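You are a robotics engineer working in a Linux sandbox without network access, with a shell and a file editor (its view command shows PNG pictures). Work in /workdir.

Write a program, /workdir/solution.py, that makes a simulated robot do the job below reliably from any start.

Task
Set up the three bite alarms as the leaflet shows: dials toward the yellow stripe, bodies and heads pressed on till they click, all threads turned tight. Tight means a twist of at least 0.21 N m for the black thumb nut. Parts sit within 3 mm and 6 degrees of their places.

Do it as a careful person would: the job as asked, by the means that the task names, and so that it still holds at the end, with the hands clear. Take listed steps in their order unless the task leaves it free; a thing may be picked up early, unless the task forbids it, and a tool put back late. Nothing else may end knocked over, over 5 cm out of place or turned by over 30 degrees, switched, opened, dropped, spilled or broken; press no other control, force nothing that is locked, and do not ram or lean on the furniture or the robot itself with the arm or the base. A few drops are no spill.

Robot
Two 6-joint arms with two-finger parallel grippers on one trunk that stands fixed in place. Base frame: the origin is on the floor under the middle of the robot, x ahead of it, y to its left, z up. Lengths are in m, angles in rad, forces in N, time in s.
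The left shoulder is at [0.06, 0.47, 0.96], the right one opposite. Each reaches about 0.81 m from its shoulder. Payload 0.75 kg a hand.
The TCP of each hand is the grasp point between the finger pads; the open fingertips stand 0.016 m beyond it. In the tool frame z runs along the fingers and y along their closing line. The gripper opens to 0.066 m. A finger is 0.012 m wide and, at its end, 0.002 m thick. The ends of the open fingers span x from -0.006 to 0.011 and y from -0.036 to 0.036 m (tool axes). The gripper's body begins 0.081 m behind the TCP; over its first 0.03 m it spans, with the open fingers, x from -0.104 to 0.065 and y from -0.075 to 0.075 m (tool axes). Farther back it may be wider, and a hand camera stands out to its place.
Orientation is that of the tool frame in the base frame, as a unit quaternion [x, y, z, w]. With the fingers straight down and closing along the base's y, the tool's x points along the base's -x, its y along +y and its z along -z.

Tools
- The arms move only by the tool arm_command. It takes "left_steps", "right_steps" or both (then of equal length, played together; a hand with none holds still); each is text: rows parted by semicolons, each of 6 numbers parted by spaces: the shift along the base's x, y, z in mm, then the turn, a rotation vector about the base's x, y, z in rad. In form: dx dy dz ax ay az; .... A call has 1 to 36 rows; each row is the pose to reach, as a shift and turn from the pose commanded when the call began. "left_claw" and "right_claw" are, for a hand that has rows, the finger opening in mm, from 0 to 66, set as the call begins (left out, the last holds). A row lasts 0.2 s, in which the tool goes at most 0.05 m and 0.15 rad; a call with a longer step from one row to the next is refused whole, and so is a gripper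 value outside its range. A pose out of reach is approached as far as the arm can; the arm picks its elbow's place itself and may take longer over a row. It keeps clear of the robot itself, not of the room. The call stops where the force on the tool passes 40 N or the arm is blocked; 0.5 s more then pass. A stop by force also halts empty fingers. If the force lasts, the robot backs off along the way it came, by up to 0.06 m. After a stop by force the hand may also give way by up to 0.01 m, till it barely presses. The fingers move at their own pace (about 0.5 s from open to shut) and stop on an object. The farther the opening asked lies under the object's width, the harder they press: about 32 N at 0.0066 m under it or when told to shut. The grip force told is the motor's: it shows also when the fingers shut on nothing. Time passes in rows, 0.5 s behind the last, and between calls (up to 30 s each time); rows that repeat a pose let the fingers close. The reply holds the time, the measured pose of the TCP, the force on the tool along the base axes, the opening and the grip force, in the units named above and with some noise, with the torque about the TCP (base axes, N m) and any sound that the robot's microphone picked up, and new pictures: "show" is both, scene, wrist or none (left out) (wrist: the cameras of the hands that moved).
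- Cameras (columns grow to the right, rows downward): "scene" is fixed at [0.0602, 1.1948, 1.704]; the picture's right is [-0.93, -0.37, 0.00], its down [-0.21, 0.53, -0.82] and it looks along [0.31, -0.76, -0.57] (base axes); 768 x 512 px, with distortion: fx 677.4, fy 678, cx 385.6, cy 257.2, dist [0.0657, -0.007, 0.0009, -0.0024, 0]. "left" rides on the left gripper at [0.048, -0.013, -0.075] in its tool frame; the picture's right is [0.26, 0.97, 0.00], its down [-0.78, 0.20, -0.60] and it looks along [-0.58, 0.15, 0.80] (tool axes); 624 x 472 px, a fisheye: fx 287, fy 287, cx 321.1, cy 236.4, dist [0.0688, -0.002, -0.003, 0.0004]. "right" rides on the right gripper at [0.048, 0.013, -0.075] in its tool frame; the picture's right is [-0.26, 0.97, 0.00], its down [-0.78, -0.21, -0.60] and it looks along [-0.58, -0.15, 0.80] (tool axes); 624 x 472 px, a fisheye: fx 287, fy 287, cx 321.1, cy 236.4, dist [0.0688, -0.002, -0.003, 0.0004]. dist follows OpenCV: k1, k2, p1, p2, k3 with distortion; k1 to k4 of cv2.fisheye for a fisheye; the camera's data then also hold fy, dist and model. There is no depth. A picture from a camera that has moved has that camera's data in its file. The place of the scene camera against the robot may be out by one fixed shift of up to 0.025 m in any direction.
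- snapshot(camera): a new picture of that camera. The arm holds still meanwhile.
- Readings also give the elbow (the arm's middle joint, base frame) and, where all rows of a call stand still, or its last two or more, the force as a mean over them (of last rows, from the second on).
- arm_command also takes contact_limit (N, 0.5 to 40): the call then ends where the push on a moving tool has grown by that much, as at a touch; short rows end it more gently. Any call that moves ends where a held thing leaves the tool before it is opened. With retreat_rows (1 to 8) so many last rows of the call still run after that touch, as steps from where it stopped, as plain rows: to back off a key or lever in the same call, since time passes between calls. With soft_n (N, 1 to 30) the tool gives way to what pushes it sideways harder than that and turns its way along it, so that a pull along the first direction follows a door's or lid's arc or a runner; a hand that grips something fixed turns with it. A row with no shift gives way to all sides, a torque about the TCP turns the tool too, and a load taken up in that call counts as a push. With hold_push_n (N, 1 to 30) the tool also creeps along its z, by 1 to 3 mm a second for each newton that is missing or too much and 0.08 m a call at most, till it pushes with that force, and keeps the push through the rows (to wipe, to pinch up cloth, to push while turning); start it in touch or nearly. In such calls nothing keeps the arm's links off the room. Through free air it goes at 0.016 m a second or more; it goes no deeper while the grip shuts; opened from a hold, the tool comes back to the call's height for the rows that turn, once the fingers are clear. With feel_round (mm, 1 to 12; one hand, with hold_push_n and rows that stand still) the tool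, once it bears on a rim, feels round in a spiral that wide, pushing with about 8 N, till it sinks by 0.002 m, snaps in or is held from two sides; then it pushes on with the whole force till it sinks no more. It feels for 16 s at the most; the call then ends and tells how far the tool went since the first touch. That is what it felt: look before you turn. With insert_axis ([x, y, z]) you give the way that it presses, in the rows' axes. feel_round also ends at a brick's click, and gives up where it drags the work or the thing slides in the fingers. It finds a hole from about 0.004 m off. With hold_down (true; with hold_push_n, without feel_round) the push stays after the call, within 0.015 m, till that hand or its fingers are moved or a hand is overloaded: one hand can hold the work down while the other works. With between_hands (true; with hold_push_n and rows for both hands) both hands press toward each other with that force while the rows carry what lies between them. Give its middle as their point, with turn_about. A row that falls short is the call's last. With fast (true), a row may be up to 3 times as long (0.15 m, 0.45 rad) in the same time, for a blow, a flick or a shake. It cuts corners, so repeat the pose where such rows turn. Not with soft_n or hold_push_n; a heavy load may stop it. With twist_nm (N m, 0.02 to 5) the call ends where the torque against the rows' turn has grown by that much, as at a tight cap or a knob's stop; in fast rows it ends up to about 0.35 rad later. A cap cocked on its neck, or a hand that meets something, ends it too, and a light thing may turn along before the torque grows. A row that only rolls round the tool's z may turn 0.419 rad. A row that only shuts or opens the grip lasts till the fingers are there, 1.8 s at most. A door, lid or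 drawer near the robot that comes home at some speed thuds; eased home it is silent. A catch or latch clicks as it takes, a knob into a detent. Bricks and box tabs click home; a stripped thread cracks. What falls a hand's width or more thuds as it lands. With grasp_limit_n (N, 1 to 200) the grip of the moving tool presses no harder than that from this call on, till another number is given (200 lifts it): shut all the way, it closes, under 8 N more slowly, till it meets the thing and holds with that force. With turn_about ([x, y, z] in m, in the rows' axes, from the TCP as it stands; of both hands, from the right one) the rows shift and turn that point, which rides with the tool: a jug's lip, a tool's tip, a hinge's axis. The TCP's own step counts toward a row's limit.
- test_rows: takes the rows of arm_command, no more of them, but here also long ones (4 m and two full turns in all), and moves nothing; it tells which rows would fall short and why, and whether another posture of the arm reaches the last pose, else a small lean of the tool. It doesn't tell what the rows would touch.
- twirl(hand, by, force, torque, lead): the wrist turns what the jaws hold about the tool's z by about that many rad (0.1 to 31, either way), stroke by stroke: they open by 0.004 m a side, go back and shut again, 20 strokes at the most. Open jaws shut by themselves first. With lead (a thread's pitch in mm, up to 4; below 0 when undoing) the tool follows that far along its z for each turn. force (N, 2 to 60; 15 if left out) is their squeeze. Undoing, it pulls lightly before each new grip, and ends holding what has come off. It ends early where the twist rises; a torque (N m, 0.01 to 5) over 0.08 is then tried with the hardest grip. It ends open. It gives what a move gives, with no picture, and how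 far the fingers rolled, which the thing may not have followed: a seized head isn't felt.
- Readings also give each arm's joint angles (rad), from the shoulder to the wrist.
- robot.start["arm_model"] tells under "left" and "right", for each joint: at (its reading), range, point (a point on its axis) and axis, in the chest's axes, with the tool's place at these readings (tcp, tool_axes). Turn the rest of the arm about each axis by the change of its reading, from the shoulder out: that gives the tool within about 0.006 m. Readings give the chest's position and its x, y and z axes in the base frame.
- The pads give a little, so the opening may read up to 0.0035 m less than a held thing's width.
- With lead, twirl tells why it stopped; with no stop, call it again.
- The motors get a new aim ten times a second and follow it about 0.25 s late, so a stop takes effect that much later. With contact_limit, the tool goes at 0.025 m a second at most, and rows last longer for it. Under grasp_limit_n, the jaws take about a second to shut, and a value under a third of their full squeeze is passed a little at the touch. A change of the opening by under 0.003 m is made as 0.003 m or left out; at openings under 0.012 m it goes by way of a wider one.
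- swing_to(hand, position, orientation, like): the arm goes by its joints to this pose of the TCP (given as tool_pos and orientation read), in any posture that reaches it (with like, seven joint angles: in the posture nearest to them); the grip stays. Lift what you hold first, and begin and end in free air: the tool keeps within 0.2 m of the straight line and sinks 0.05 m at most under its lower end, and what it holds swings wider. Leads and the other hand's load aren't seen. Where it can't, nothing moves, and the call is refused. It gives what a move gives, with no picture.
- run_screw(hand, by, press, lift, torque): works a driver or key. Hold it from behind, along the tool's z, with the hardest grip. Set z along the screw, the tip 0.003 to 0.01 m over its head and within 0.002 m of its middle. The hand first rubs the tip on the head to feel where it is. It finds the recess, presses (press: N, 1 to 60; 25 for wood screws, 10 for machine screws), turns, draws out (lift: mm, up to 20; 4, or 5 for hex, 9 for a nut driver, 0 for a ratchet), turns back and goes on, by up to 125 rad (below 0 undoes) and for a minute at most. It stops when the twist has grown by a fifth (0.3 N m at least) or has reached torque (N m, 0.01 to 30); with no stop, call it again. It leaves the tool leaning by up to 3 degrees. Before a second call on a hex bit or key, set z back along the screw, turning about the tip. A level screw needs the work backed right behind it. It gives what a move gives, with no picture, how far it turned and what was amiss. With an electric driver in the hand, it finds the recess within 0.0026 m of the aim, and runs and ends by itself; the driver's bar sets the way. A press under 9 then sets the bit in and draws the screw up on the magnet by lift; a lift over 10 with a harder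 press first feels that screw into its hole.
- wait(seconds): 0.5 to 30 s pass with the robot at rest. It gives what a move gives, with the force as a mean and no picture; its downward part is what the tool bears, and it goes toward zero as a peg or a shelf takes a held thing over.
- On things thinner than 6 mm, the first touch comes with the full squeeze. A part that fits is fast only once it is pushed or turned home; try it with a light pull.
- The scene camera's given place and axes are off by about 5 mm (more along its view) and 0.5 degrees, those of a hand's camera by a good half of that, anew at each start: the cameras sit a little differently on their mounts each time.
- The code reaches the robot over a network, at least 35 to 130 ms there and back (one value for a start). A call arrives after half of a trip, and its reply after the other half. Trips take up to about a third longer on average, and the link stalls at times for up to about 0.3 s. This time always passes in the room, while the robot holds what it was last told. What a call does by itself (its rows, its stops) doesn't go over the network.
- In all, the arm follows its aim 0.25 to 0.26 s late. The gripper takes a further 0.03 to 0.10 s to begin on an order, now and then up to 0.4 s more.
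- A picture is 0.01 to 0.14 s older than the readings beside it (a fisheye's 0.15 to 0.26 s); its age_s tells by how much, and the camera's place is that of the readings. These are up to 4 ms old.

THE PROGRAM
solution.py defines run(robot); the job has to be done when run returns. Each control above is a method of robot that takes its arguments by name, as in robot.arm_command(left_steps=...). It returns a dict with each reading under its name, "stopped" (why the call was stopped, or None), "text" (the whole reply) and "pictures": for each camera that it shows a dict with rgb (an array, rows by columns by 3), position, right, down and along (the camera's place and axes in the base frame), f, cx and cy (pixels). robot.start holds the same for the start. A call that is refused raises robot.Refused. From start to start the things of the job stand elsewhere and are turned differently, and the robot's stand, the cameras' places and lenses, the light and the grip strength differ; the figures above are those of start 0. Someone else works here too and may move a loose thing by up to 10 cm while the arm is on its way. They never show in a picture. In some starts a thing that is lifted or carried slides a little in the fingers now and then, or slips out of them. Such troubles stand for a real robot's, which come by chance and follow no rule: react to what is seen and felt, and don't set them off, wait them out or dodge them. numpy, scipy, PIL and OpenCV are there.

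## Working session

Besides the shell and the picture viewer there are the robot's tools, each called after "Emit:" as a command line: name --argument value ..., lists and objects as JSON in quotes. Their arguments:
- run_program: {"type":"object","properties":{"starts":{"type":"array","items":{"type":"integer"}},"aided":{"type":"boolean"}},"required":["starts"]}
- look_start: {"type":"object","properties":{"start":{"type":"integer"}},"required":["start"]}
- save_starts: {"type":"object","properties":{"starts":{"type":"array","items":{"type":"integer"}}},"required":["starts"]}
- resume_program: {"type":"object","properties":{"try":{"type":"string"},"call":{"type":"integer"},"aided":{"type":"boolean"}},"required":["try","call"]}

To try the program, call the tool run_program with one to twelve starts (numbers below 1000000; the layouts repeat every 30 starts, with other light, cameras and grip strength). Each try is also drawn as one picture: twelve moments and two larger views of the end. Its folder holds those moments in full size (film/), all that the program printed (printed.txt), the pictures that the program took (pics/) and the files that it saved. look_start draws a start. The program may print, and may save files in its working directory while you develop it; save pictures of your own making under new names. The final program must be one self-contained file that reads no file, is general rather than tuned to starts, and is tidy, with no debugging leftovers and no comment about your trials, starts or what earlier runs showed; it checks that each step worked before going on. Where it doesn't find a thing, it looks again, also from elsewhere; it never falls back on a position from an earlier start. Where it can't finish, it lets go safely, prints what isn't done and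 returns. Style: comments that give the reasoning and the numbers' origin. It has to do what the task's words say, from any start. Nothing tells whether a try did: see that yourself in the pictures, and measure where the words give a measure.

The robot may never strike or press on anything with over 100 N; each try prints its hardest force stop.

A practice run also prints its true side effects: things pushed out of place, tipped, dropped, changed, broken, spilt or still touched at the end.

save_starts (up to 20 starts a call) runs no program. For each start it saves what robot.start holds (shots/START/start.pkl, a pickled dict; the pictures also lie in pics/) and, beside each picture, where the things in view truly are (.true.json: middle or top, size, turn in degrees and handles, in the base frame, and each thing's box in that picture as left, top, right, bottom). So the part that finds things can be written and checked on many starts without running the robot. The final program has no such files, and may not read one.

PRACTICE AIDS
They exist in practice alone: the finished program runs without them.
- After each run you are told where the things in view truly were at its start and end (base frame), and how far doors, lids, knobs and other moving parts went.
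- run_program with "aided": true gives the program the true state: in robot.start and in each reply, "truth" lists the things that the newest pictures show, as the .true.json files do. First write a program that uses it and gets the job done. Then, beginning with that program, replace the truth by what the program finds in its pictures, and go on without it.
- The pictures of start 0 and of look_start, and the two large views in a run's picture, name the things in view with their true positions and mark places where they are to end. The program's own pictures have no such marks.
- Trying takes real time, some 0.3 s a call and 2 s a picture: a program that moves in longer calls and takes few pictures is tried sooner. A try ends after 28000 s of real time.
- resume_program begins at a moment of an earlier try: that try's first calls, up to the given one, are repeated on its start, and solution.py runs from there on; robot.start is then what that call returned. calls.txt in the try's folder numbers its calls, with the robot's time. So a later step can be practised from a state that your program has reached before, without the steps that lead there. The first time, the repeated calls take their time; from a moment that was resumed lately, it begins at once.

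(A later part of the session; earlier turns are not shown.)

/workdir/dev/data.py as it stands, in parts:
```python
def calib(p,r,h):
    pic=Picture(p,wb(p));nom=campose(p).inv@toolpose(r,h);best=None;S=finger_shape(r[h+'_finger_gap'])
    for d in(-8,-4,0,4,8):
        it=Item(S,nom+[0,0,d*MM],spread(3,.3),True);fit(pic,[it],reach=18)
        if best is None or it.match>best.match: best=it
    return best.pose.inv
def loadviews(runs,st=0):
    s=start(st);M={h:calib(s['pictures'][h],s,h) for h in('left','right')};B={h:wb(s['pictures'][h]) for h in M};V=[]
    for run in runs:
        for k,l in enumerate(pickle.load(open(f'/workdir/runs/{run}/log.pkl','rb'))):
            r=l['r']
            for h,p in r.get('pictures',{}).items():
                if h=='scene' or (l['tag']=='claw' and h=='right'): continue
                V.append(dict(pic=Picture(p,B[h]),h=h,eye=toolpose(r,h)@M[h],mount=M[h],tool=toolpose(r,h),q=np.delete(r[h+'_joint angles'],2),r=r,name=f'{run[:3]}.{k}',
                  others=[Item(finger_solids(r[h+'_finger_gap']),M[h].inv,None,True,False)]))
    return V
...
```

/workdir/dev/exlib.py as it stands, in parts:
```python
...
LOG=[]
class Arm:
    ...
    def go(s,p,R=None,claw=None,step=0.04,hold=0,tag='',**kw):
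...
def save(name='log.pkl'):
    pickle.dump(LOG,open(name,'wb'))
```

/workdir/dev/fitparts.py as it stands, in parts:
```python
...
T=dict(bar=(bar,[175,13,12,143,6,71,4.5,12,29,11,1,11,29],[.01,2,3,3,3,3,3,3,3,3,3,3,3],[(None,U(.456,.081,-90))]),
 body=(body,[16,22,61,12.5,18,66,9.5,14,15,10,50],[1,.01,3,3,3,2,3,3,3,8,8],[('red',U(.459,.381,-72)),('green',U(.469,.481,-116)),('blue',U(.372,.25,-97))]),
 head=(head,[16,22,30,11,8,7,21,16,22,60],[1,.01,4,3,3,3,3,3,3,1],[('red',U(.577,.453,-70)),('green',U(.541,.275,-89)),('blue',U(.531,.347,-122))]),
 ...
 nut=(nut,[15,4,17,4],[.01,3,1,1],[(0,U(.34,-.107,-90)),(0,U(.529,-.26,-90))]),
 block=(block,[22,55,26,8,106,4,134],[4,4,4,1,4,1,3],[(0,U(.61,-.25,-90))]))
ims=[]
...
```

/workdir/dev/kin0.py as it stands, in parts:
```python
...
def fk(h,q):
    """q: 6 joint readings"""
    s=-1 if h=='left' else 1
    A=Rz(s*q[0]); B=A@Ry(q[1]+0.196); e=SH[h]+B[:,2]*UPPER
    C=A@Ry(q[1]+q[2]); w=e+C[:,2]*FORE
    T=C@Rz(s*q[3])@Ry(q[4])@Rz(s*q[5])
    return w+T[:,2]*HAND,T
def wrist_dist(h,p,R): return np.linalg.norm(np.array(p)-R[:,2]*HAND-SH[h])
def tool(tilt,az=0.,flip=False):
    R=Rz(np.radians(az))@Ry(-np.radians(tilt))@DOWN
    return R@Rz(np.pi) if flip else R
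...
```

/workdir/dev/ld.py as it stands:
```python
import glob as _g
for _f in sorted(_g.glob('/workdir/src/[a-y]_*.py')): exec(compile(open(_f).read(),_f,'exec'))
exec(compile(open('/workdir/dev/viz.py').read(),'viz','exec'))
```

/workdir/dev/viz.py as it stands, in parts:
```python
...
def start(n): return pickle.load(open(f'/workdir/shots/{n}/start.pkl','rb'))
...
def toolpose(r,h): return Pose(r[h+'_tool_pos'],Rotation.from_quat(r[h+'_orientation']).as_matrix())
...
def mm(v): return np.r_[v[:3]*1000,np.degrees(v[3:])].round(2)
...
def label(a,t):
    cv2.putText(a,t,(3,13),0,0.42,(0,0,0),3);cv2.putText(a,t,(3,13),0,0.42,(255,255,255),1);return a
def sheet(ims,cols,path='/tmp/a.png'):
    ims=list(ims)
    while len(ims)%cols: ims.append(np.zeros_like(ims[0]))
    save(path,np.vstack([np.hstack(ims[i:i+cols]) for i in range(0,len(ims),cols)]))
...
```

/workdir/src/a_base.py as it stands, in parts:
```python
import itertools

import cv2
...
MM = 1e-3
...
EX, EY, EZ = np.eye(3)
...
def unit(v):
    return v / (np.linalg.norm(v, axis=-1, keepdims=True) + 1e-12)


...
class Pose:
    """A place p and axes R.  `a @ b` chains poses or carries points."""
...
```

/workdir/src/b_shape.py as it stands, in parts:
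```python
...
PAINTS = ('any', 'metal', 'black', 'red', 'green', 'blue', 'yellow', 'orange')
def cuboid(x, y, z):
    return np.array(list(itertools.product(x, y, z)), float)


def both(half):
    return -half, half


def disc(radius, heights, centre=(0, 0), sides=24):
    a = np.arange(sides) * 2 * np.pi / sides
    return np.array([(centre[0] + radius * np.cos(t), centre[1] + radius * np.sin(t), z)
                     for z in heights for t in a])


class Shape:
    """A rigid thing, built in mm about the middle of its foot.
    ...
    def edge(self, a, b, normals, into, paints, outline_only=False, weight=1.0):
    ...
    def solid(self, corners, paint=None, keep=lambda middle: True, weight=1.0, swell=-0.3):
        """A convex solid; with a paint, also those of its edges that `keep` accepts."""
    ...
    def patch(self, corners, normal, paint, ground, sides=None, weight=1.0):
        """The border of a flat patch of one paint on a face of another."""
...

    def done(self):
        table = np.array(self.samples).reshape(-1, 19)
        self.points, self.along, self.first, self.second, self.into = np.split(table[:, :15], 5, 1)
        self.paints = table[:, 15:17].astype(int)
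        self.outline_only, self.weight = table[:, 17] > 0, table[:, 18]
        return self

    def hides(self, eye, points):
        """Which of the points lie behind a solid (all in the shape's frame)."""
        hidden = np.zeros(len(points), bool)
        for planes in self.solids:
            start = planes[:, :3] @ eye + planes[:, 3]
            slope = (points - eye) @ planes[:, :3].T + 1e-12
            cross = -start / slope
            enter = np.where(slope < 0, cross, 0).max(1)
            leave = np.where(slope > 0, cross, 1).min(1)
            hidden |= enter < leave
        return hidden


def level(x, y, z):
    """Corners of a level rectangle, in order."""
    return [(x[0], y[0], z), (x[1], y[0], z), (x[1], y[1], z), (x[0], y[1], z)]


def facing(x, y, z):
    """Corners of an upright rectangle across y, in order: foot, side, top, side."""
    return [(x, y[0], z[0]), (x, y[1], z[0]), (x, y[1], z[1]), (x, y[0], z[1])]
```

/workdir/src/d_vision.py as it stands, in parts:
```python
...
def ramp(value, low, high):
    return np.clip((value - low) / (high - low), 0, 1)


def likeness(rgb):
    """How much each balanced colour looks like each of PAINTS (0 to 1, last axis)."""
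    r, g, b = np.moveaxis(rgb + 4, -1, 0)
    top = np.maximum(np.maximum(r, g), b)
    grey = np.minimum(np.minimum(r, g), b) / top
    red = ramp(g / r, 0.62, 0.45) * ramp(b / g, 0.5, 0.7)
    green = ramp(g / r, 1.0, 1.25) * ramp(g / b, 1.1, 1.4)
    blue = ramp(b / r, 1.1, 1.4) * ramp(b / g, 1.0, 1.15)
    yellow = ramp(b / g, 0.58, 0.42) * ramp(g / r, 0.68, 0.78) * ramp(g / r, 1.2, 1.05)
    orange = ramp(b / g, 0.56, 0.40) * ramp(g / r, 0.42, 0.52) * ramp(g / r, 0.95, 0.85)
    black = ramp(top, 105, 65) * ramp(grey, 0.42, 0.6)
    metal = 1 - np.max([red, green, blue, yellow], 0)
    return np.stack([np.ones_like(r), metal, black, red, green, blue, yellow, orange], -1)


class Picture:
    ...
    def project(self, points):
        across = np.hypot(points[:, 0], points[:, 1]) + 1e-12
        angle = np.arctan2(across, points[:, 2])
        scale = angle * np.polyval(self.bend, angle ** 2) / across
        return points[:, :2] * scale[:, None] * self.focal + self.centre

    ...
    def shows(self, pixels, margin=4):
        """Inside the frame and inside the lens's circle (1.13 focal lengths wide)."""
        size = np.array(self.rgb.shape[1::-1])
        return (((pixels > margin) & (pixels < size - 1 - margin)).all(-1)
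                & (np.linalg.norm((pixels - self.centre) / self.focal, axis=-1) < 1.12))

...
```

View /tmp/a.png

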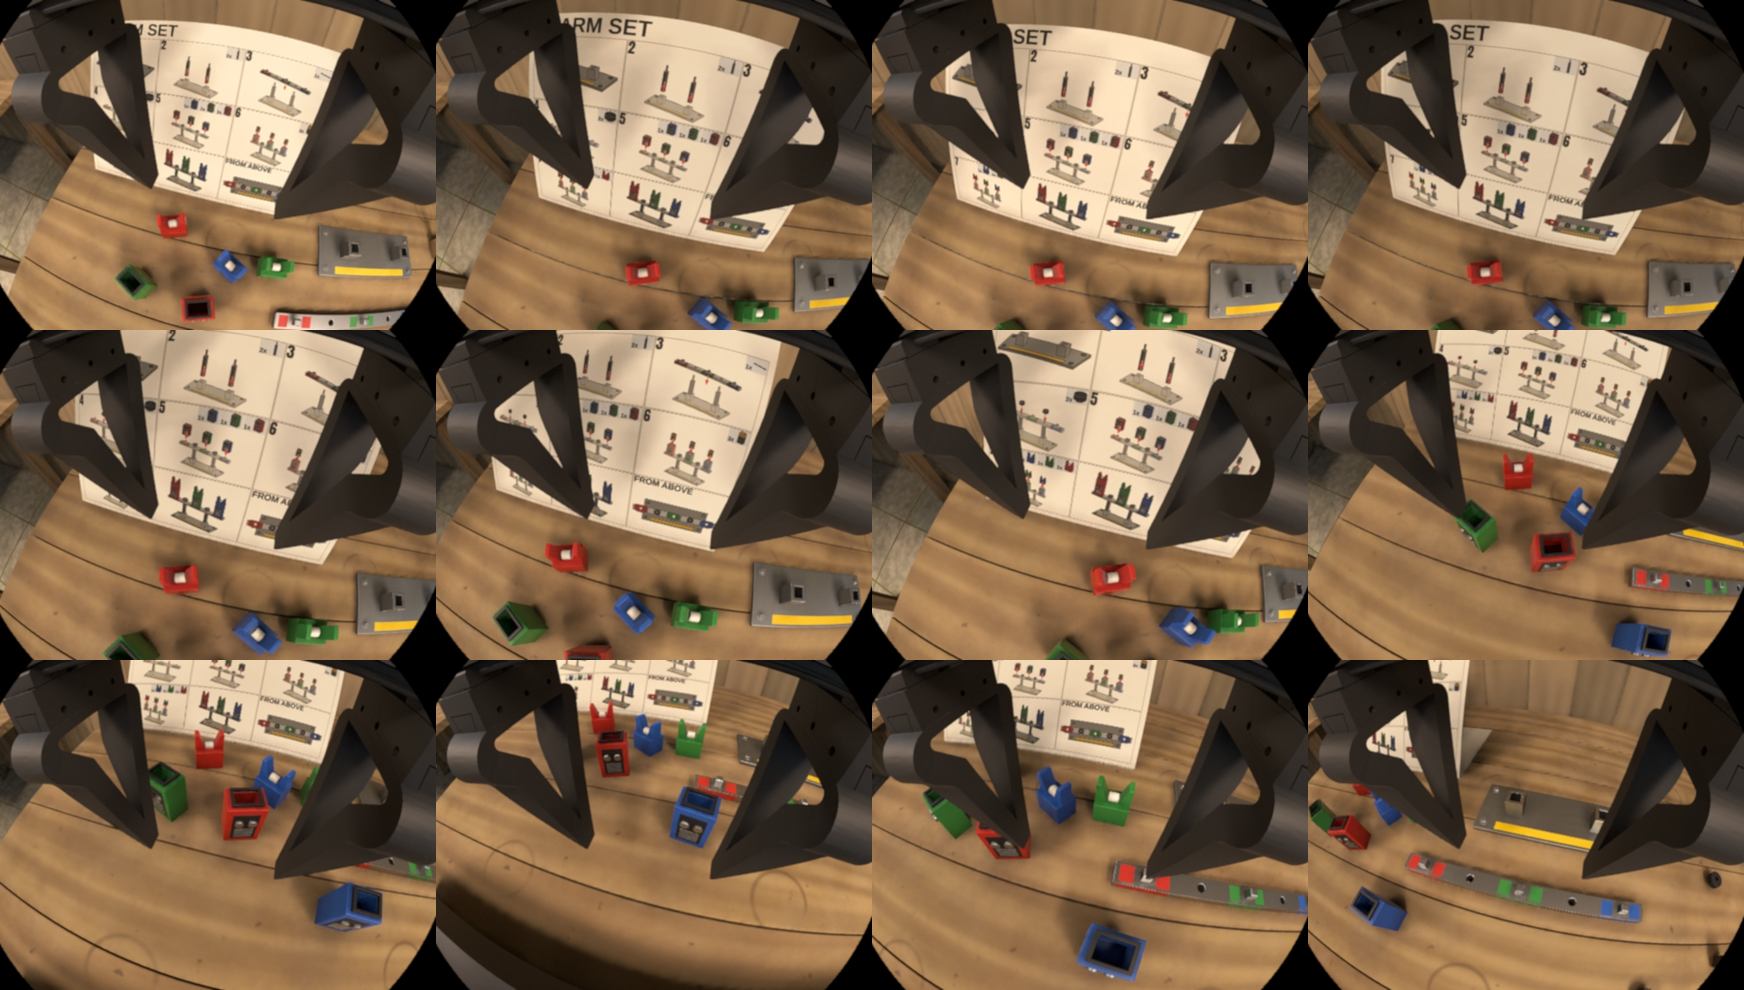

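View /tmp/b.png

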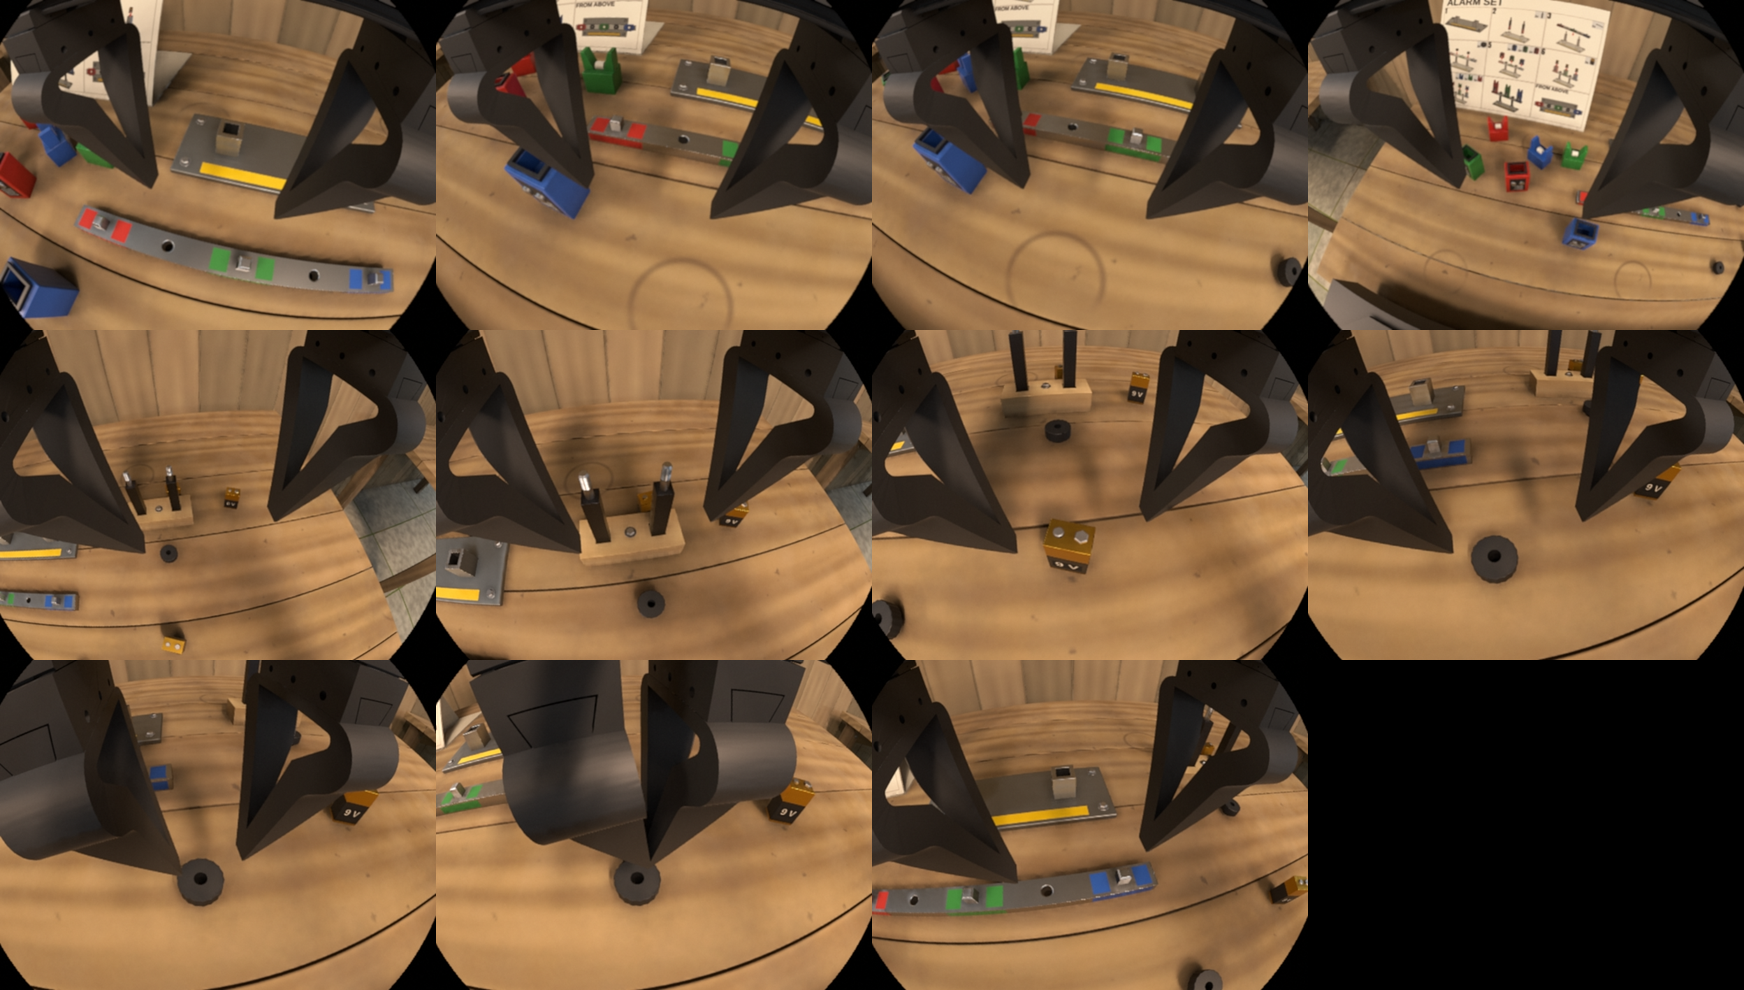

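```bash
cd /workdir; cat > /tmp/t.py <<'E'
exec(open('/workdir/dev/ld.py').read());exec(open('/workdir/dev/data.py').read())
V=loadviews(['003_start0','004_start0'])
def crop(v,p,hw,size=400):
    c=v['pic'].project(v['eye'].inv@np.array([p]))[0]; s=size/2/hw
    a=cv2.warpAffine(np.clip(v['pic'].rgb,0,255),np.array([[s,0,-(c[0]-hw)*s],[0,s,-(c[1]-hw)*s]]),(size,size),flags=cv2.INTER_CUBIC)
    return np.ascontiguousarray((255*np.clip(a/255,0,1)**.75).astype(np.uint8)[::-1,::-1])
ims=[]
for p,hw in (((.372,.25,.775),.05),((.459,.381,.775),.05),((.384,-.256,.765),.045),((.61,-.25,.80),.09),((.541,.275,.77),.05),((.59,.12,.77),.04)):
    p=np.array(p);c=[]
    for v in V:
        l=v['eye'].inv@p; px=v['pic'].project(l[None])
        if v['pic'].shows(px,40)[0] and not v['others'][0].shape.hides(v['mount'].p,(v['tool'].inv@p)[None])[0]:
            d=p-v['eye'].p; c.append((np.linalg.norm(d)*(1+abs(unit(d)[2])),v))
    c.sort(key=lambda x:x[0])
    for d,v in c[:2]: ims.append(label(crop(v,p,hw*287/np.linalg.norm(p-v['eye'].p)*1.3),v['name']))
sheet(ims,4)
E
python /tmp/t.py
```

```text
(no output)
```

View /tmp/a.png

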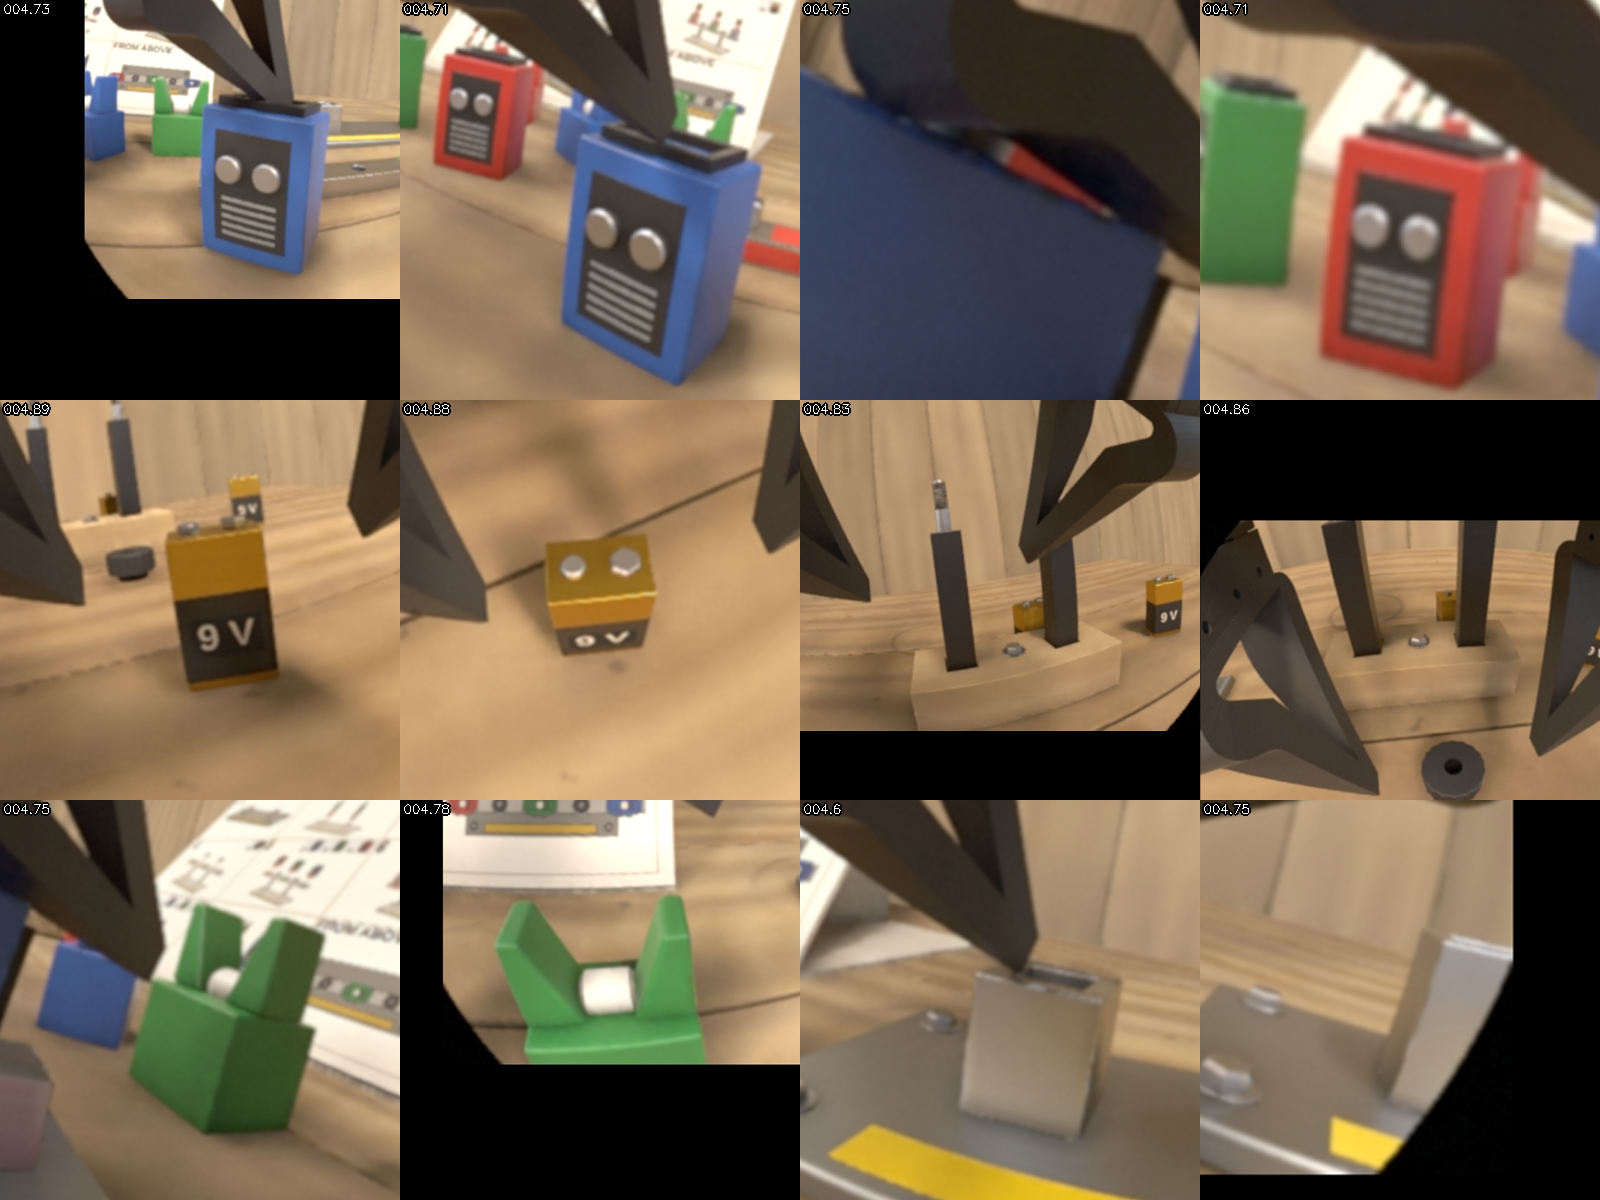

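```bash
cd /workdir; cat > /tmp/t.py <<'E'
exec(open('/workdir/dev/ld.py').read());exec(open('/workdir/dev/data.py').read())
V={v['name']:v for v in loadviews(['003_start0','004_start0'])}
for n,p in (('004.89',(.384,-.256,.765)),('004.88',(.384,-.256,.765)),('004.71',(.372,.25,.775)),('004.83',(.61,-.218,.80))):
    v=V[n];c=v['pic'].project(v['eye'].inv@np.array([p]))[0].astype(int)
    col=v['pic'].rgb[c[1]-60:c[1]+60:6,c[0]+(8 if n!='004.83' else 0)]
    print(n);print(' '.join('%d,%d,%d'%tuple(x) for x in col))
    L=likeness(col);print(L[:,2].round(1));print(L[:,7].round(1))
E
python /tmp/t.py
sed -i "s/\[16,22,61,12.5,18,66,9.5,14,15,10,50\]/[16,22,62,12.5,17.6,66,9.5,13.4,14,8,54]/; s/\[22,55,26,8,106,4,134\]/[20,55,30,8,106,4,134]/" dev/fitparts.py; python dev/fitparts.py body block
```

```text
004.89
99,69,39 56,38,22 38,27,17 32,24,16 32,23,16 30,22,14 29,19,12 26,18,11 26,18,10 29,20,12 67,40,11 127,74,9 126,74,8 127,74,8 127,74,9 127,74,8 126,74,8 101,71,37 117,102,88 180,134,87
[0.  0.1 0.4 0.8 0.8 0.7 0.5 0.5 0.3 0.4 0.  0.  0.  0.  0.  0.  0.  0.  0.  0. ]
[0. 0. 0. 0. 0. 0. 0. 0. 0. 0. 1. 1. 1. 1. 1. 1. 1. 0. 0. 0.]
004.88
170,126,81 168,125,81 165,122,79 157,115,75 128,89,52 144,121,95 136,112,87 87,55,25 153,88,19 155,88,17 190,132,39 122,79,15 118,76,14 109,71,16 106,69,16 107,68,11 107,69,12 169,122,77 153,109,67 140,99,61
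[0. 0. 0. 0. 0. 0. 0. 0. 0. 0. 0. 0. 0. 0. 0. 0. 0. 0. 0. 0.]
[0.  0.  0.  0.  0.  0.  0.  0.4 1.  1.  1.  1.  1.  1.  1.  1.  1.  0.  0.  0. ]
004.71
48,41,36 50,42,37 55,47,43 46,40,35 39,34,29 39,33,30 72,59,49 104,87,75 94,81,85 42,48,73 46,59,95 49,67,115 50,74,130 50,76,136 47,76,138 48,75,137 49,75,137 103,116,164 47,69,126 72,94,155
[1.  1.  1.  1.  1.  1.  0.7 0.  0.2 0.7 0.1 0.  0.  0.  0.  0.  0.  0.  0.  0. ]
[0. 0. 0. 0. 0. 0. 0. 0. 0. 0. 0. 0. 0. 0. 0. 0. 0. 0. 0. 0.]
004.83
102,77,51 78,56,32 113,85,55 93,68,43 83,60,37 57,41,27 40,27,17 33,23,16 32,24,19 32,25,20 34,26,21 33,26,22 33,25,22 33,26,22 31,25,21 33,27,23 33,26,24 34,28,25 34,29,26 33,29,26
[0.  0.1 0.  0.1 0.1 0.5 0.3 0.8 1.  1.  1.  1.  1.  1.  1.  1.  1.  1.  1.  1. ]
[0. 0. 0. 0. 0. 0. 0. 0. 0. 0. 0. 0. 0. 0. 0. 0. 0. 0. 0. 0.]
body 2 [15.93 22.   62.37 12.54 17.61 66.58  9.47 13.34 14.    8.   54.  ] [0.09 0.01 1.58 0.11 0.18 1.59 0.15 0.18 3.   8.   8.  ] [0.58 0.46]
block 3 [ 24.68  60.11  29.19   7.65 105.3    3.76 131.83] [0.18 0.19 0.21 0.06 0.35 0.11 0.42] [0.43 0.5  0.48]
```

```bash
cd /workdir; python - <<'E'
exec(open('/workdir/dev/ld.py').read())
exec(open('dev/exlib.py').read().split('class Arm')[0]);exec(open('dev/kin0.py').read())
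E=[]
for n in range(30):
    s=start(n)
    for h in('left','right'):
        q=np.delete(s[h+'_joint angles'],2);p,R=fk(h,q);T=toolpose(s,h)
        E.append(np.r_[mm(Pose(p,R)-T),s['chest position'],np.ravel(s['chest axes'])[[1,2,5]]])
E=np.array(E);print(E.mean(0),E.std(0),np.abs(E).max(0))
print(list(s.keys()));print(json.dumps(s['arm_model']['left'])[:1500])
import glob
for n in range(30):
    t=json.load(open(glob.glob(f'shots/{n}/pics/*scene*.true.json')[0]))
    print(n,[ (x['name'][:4],x['yaw']) for x in t['things'] if 'bar' in x['name'] or 'post' in x['name']],end='; ')
E
```

```text
[-0.05  0.02  0.09  0.    0.05  0.01 -0.    0.    0.96 -0.    0.    0.  ] [0.26 0.22 0.35 0.06 0.07 0.07 0.   0.   0.   0.   0.   0.  ] [0.69 0.51 0.75 0.15 0.19 0.16 0.   0.   0.96 0.   0.   0.  ]
['stopped', 'text', 'clock', 'left_tool_pos', 'left_orientation', 'left_ft_force', 'left_moment', 'left_finger_gap', 'left_grasp_force', 'left_joint angles', 'left_elbow', 'right_tool_pos', 'right_orientation', 'right_ft_force', 'right_moment', 'right_finger_gap', 'right_grasp_force', 'right_joint angles', 'right_elbow', 'chest position', 'chest axes', 'pictures', 'arm_model']
{"at": [0.90373, 0.28693, 0.0, 1.33779, 0.00175, 1.52978, 0.90146], "range": [[-3.05433, 3.05433], [-1.81514, 1.22173], [0.0, 0.0], [0.03491, 3.10669], [-3.05433, 3.05433], [-1.8326, 2.19911], [-3.05433, 3.05433]], "point": [[0.06, 0.47, -0.048], [0.06, 0.47, 0.0], [0.06, 0.47, 0.0], [0.1479, 0.3584, 0.2709], [0.2714, 0.2015, 0.2601], [0.3332, 0.1231, 0.2547], [0.3322, 0.124, 0.15]], "axis": [[0.0, 0.0, -1.0], [0.7856, 0.6187, 0.0], [0.0, 0.0, 0.0], [0.7856, 0.6187, 0.0], [-0.6178, 0.7845, 0.0539], [0.7855, 0.6188, -0.0018], [0.0093, -0.009, 0.9999]], "slides": [false, false, false, false, false, false, false], "tcp":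 [0.3314, 0.1249, 0.055], "tool_axes": [[-1.0, 0.0013, 0.0086], [0.0014, 1.0, 0.009], [-0.0085, 0.009, -0.9999]]}
0 [('squa', -90.0), ('squa', -90.0), ('buzz', -90.0)]; 1 [('squa', -90.0), ('squa', -90.0), ('buzz', -73.0)]; 2 [('squa', -90.0), ('squa', -90.0), ('buzz', -77.0)]; 3 [('squa', -90.0), ('squa', -90.0), ('buzz', -114.0)]; 4 [('squa', -90.0), ('squa', -90.0), ('buzz', -82.0)]; 5 [('squa', -90.0), ('squa', -90.0), ('buzz', -66.0)]; 6 [('squa', -90.0), ('squa', -90.0), ('buzz', -114.0)]; 7 [('squa', -90.0), ('squa', -90.0), ('buzz', -78.0)]; 8 [('squa', -90.0), ('squa', -90.0), ('buzz', -114.0)]; 9 [('squa', -90.0), ('squa', -90.0), ('buzz', -84.0)]; 10 [('squa', -90.0), ('squa', -90.0), ('buzz', -81.0)]; 11 [('squa', -90.0), ('squa', -90.0), ('buzz', -90.0)]; 12 [('squa', -90.0), ('squa', -90.0), ('buzz', -75.0)]; 13 [('squa', -90.0), ('squa', -90.0), ('buzz', -99.0)]; 14 [('squa', -90.0), ('squa', -90.0), ('buzz', -68.0)]; 15 [('squa', -90.0), ('squa', -90.0), ('buzz', -91.0)]; 16 [('squa', -90.0), ('squa', -90.0), ('buzz', -80.0)]; 17 [('squa', -90.0), ('squa', -90.0), ('buzz', -96.0)]; 18 [('squa', -90.0), ('squa', -90.0), ('buzz', -106.0)]; 19 [('squa', -90.0), ('squa', -90.0), ('buzz', -92.0)]; 20 [('squa', -90.0), ('squa', -90.0), ('buzz', -113.0)]; 21 [('squa', -90.0), ('squa', -90.0), ('buzz', -109.0)]; 22 [('squa', -90.0), ('squa', -90.0), ('buzz', -72.0)]; 23 [('squa', -90.0), ('squa', -90.0), ('buzz', -106.0)]; 24 [('squa', -90.0), ('squa', -90.0), ('buzz', -107.0)]; 25 [('squa', -90.0), ('squa', -90.0), ('buzz', -79.0)]; 26 [('squa', -90.0), ('squa', -90.0), ('buzz', -79.0)]; 27 [('squa', -90.0), ('squa', -90.0), ('buzz', -72.0)]; 28 [('squa', -90.0), ('squa', -90.0), ('buzz', -71.0)]; 29 [('squa', -90.0), ('squa', -90.0), ('buzz', -91.0)]; 
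```

```bash
cd /workdir; cat > src/c_things.py <<'E'
# ---------------------------------------------------------------------------
# The hand and the parts.  All sizes are in mm and were measured in close-up
# pictures.  A part's x is its thin side; dials and stripe lie toward -x.
# ---------------------------------------------------------------------------

POSTS_Y = (70, -70)                                   # sockets, and holes in the bar
PEGS_Y = {'red': 140, 'green': 0, 'blue': -140}       # pegs on the bar

# One finger as three convex pieces in the tool frame, y counted from its pad.
FINGER = (
    ((8.3, 0, 16.5), (-1.8, 0, 16.5), (8.3, 1.5, 16.5), (-1.8, 1.5, 16.5),
     (-28.5, 7.3, -58), (18, 6, -40), (19.8, 27.4, -42), (-20, 28, -58)),
    ((21, 6.3, -42), (25, 7, -48), (23, 7.6, -56), (18, 8, -62), (-28.5, 7.3, -58),
     (-20, 28, -58), (21, 31, -42), (25, 31, -48), (23, 31, -56), (18, 31, -62)),
    cuboid((-23, 18.5), (7.8, 31), (-85, -58)))


def on_finger(corners, side, gap):
    return (np.array(corners, float) + (0, gap / 2 / MM, 0)) * (1, side, 1)


def finger_outline(gap):
    """The fingers' edges that their own camera sees against the room."""
    shape = Shape()
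    for side in (-1, 1):
        front, back, heel, outer, knuckle = on_finger(
            ((8.3, 0, 16.5), (-1.8, 0, 16.5), (-27.2, 7, -55), (8.3, 1.5, 16.5), (19.8, 27.4, -42)),
            side, gap)
        inside = (front + back + heel + knuckle) / 4
        for a, b, part, weight in ((front, back, (0.15, 0.85), 3), (back, heel, (0.04, 0.9), 1),
                                   (outer, knuckle, (0.05, 0.6), 1)):
            normal = unit(np.array([48, 0, -75]) - a)
            shape.edge(a + part[0] * (b - a), a + part[1] * (b - a), (normal, -normal),
                       unit(inside - (a + b) / 2), ('black', 'black'), weight=weight)
    return shape.done()


@functools.lru_cache(None)
def fingers(gap_mm):
    """The fingers as solids, a little too large, so that no edge of theirs is taken for a part's."""
    shape = Shape()
    for side, corners in itertools.product((-1, 1), FINGER):
        shape.solid(on_finger(corners, side, gap_mm * MM), swell=0.8)
    return shape.done()


def plate_shape():
    shape = Shape(4.0)
    shape.solid(cuboid(both(49.7), both(123.5), (0, 8)), 'metal',
                lambda m: m[2] < 0.1 or (m[0] > 49 and m[2] > 7.9), weight=0.4)
    stripe = level((-45.7, -30.9), both(95.2), 8)
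    shape.patch(stripe, EZ, 'yellow', 'metal')
    shape.spacing = 2.5
    for y in POSTS_Y:
        shape.solid(cuboid(both(13.8), (y - 13.8, y + 13.8), (8, 39.6)), 'metal')
        shape.patch(level(both(8.2), (y - 8.2, y + 8.2), 39.6), EZ, 'black', 'metal', weight=0.4)
    return shape.done(('yellow',), stripe)


def post_shape():
    shape = Shape()
    shape.solid(cuboid(both(7.9), both(7.9), (0, 100)), 'black')
    shape.solid(disc(3.9, (100, 127), sides=16), 'any', lambda m: m[2] > 101, weight=0.5)
    return shape.done(('black',), cuboid(both(8), both(8), (24, 100)))


def block_shape():
    """The wooden stand that the posts come in."""
    shape = Shape(4.0)
    shape.solid(cuboid(both(25), both(60), (0, 30)), 'any')
    return shape.done()


def bar_shape():
    shape = Shape(3.0)
    shape.solid(cuboid(both(13), both(174.5), (0, 13.8)), 'metal', weight=0.5)
    for colour, y in PEGS_Y.items():
        for side in (-1, 1):
            shape.patch(level(both(10), (y + side * 13, y + side * 29.1), 13.8), EZ, colour, 'metal')
            shape.patch(facing(side * 13, (y - 30, y + 30), (1.5, 12.1)), side * EX, colour, 'metal')
        shape.solid(cuboid(both(5.25), (y - 5.25, y + 5.25), (13.8, 27)), 'metal', weight=0.4)
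    for y in POSTS_Y:
        shape.patch(disc(4.9, [13.8], (0, y), 10), EZ, 'black', 'metal')
    return shape.done()


def nut_shape():
    shape = Shape(1.5)
    knob = disc(15, (5, 17))
    shape.solid(knob, 'black')
    shape.solid(disc(8, (0, 5), sides=16), 'black', lambda m: m[2] < 4.9, weight=0.3)
    shape.patch(disc(4.4, [17], sides=10), EZ, 'black', 'black', weight=0.3)
    return shape.done(('black',), knob)


def body_shape(colour):
    shape = Shape()
    case = cuboid(both(16), both(22), (0, 62))
    shape.solid(case, colour)
    shape.solid(cuboid(both(12.5), both(17.6), (62, 66)), 'black', lambda m: m[2] > 65.9, weight=0.5)
    shape.patch(level(both(12.5), both(17.6), 62), EZ, 'black', colour, weight=0.5)
    shape.patch(level(both(9.5), both(13.4), 66), EZ, 'any', 'black', weight=0.3)
    shape.patch(facing(-16, both(14), (7, 55)), -EX, 'black', colour)
    return shape.done((colour,), case)


def battery_shape():
    shape = Shape()
    shape.solid(cuboid(both(8.75), both(13.1), (29, 45)), 'orange', lambda m: m[2] > 29.1)
    shape.solid(cuboid(both(8.75), both(13.1), (0, 29)), 'black', lambda m: 0.1 < m[2] < 28.9)
    for side in (-1, 1):
        shape.patch(facing(side * 8.75, both(13.1), (2, 29)), side * EX, 'black', 'orange', (0, 2))
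        for z, down in ((29, -EZ), (2, EZ)):
            shape.edge((-8.75, side * 13.1, z), (8.75, side * 13.1, z), (side * EY,) * 2, down,
                       ('black', 'orange'))
    shape.solid(cuboid(both(4), both(11), (45, 48)))
    return shape.done(('orange', 'black'), cuboid(both(8.75), both(13.1), (0, 45)))


def head_shape(colour):
    shape = Shape()
    shape.solid(cuboid(both(16), both(22), (0, 32)), colour)
    for side in (-1, 1):
        shape.solid(np.r_[cuboid(both(8), (side * 5.3, side * 22), [32]),
                          cuboid(both(8), (side * 17, side * 22), [60])], colour, lambda m: m[2] > 32.1)
    outline = np.vstack(shape.corners) / MM
    shape.solid(cuboid(both(6), both(7), (32, 45)))
    return shape.done((colour,), outline)
E
python - <<'E'
s=open('/workdir/src/b_shape.py').read()
s=s.replace('''    def done(self):
''','''    def done(self, blob_paints=(), blob=()):
        """Finish the shape.  From afar it shows as a blob of these paints within these corners."""
        self.blob_paints = [PAINTS.index(paint) for paint in blob_paints]
        self.blob = np.array(blob) * MM
''')
s=s.replace('''        self.outline_only, self.weight = table[:, 17] > 0, table[:, 18]
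        return self
''','''        self.outline_only, self.weight = table[:, 17] > 0, table[:, 18]
        corners = np.vstack(self.corners + [self.points])
        self.low, self.high = corners.min(0), corners.max(0)
        self.middle = (self.low + self.high) / 2
        self.radius = np.linalg.norm(self.high - self.middle)
        return self
''')
s=s.replace('''        hidden = np.zeros(len(points), bool)
        for planes in self.solids:
''','''        hidden = np.zeros(len(points), bool)
        ways, to_middle = unit(points - eye), self.middle - eye
        if (np.linalg.norm(np.cross(ways, to_middle), axis=1) > self.radius).all():
            return hidden
        for planes in self.solids:
''')
open('/workdir/src/b_shape.py','w').write(s)
s=open('/workdir/src/a_base.py').read()
s=s.replace('import itertools\n','import functools\nimport itertools\n')
open('/workdir/src/a_base.py','w').write(s)
s=open('/workdir/src/d_vision.py').read()
s=s.replace("    grey = np.minimum(np.minimum(r, g), b) / top\n","    # Black faces mirror the table a little, so the darkest ones may be brownish.\n    grey = (np.minimum(np.minimum(r, g), b) + 10) / (top + 10)\n").replace("ramp(grey, 0.42, 0.6)","ramp(grey, 0.46, 0.62)")
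open('/workdir/src/d_vision.py','w').write(s)
s=open('/workdir/dev/data.py').read()
s=s.replace("finger_shape(","finger_outline(").replace("finger_solids(r[h+'_finger_gap'])","fingers(round(r[h+'_finger_gap']/MM))")
open('/workdir/dev/data.py','w').write(s)
E
cat > solution.py <<'E'
exec(open('/workdir/dev/exlib.py').read());exec(open('/workdir/dev/kin0.py').read())
def run(robot):
    import io,contextlib
    L=Arm(robot,'left'); R=Arm(robot,'right')
    LOG.append(dict(h='',tag='start',r=robot.start))
    def G(A,p,tilt,az,show='wrist',**k):
        T=tool(tilt,az); d=wrist_dist(A.h,p,T)
        assert d<0.598,(p,d)
        with contextlib.redirect_stdout(io.StringIO()): A.go(p,T,show=show,hold=2,**k)
    G(R,[0.36,-0.45,1.0],0,0,show='none')
    for p,t,a in [([.42,.05,.98],10,0),([.44,.25,.97],10,0),([.44,.47,.97],10,0),([.54,.36,.95],10,0)]: G(L,p,t,a)
    G(L,[0.36,0.45,1.0],0,0,show='none')
    for p,t,a in [([.44,-.36,.97],10,0),([.56,-.30,.98],10,0),([.44,-.16,.97],10,0),([.42,.0,.98],10,0)]: G(R,p,t,a)
    save()
E
```

```text
(no output)
```

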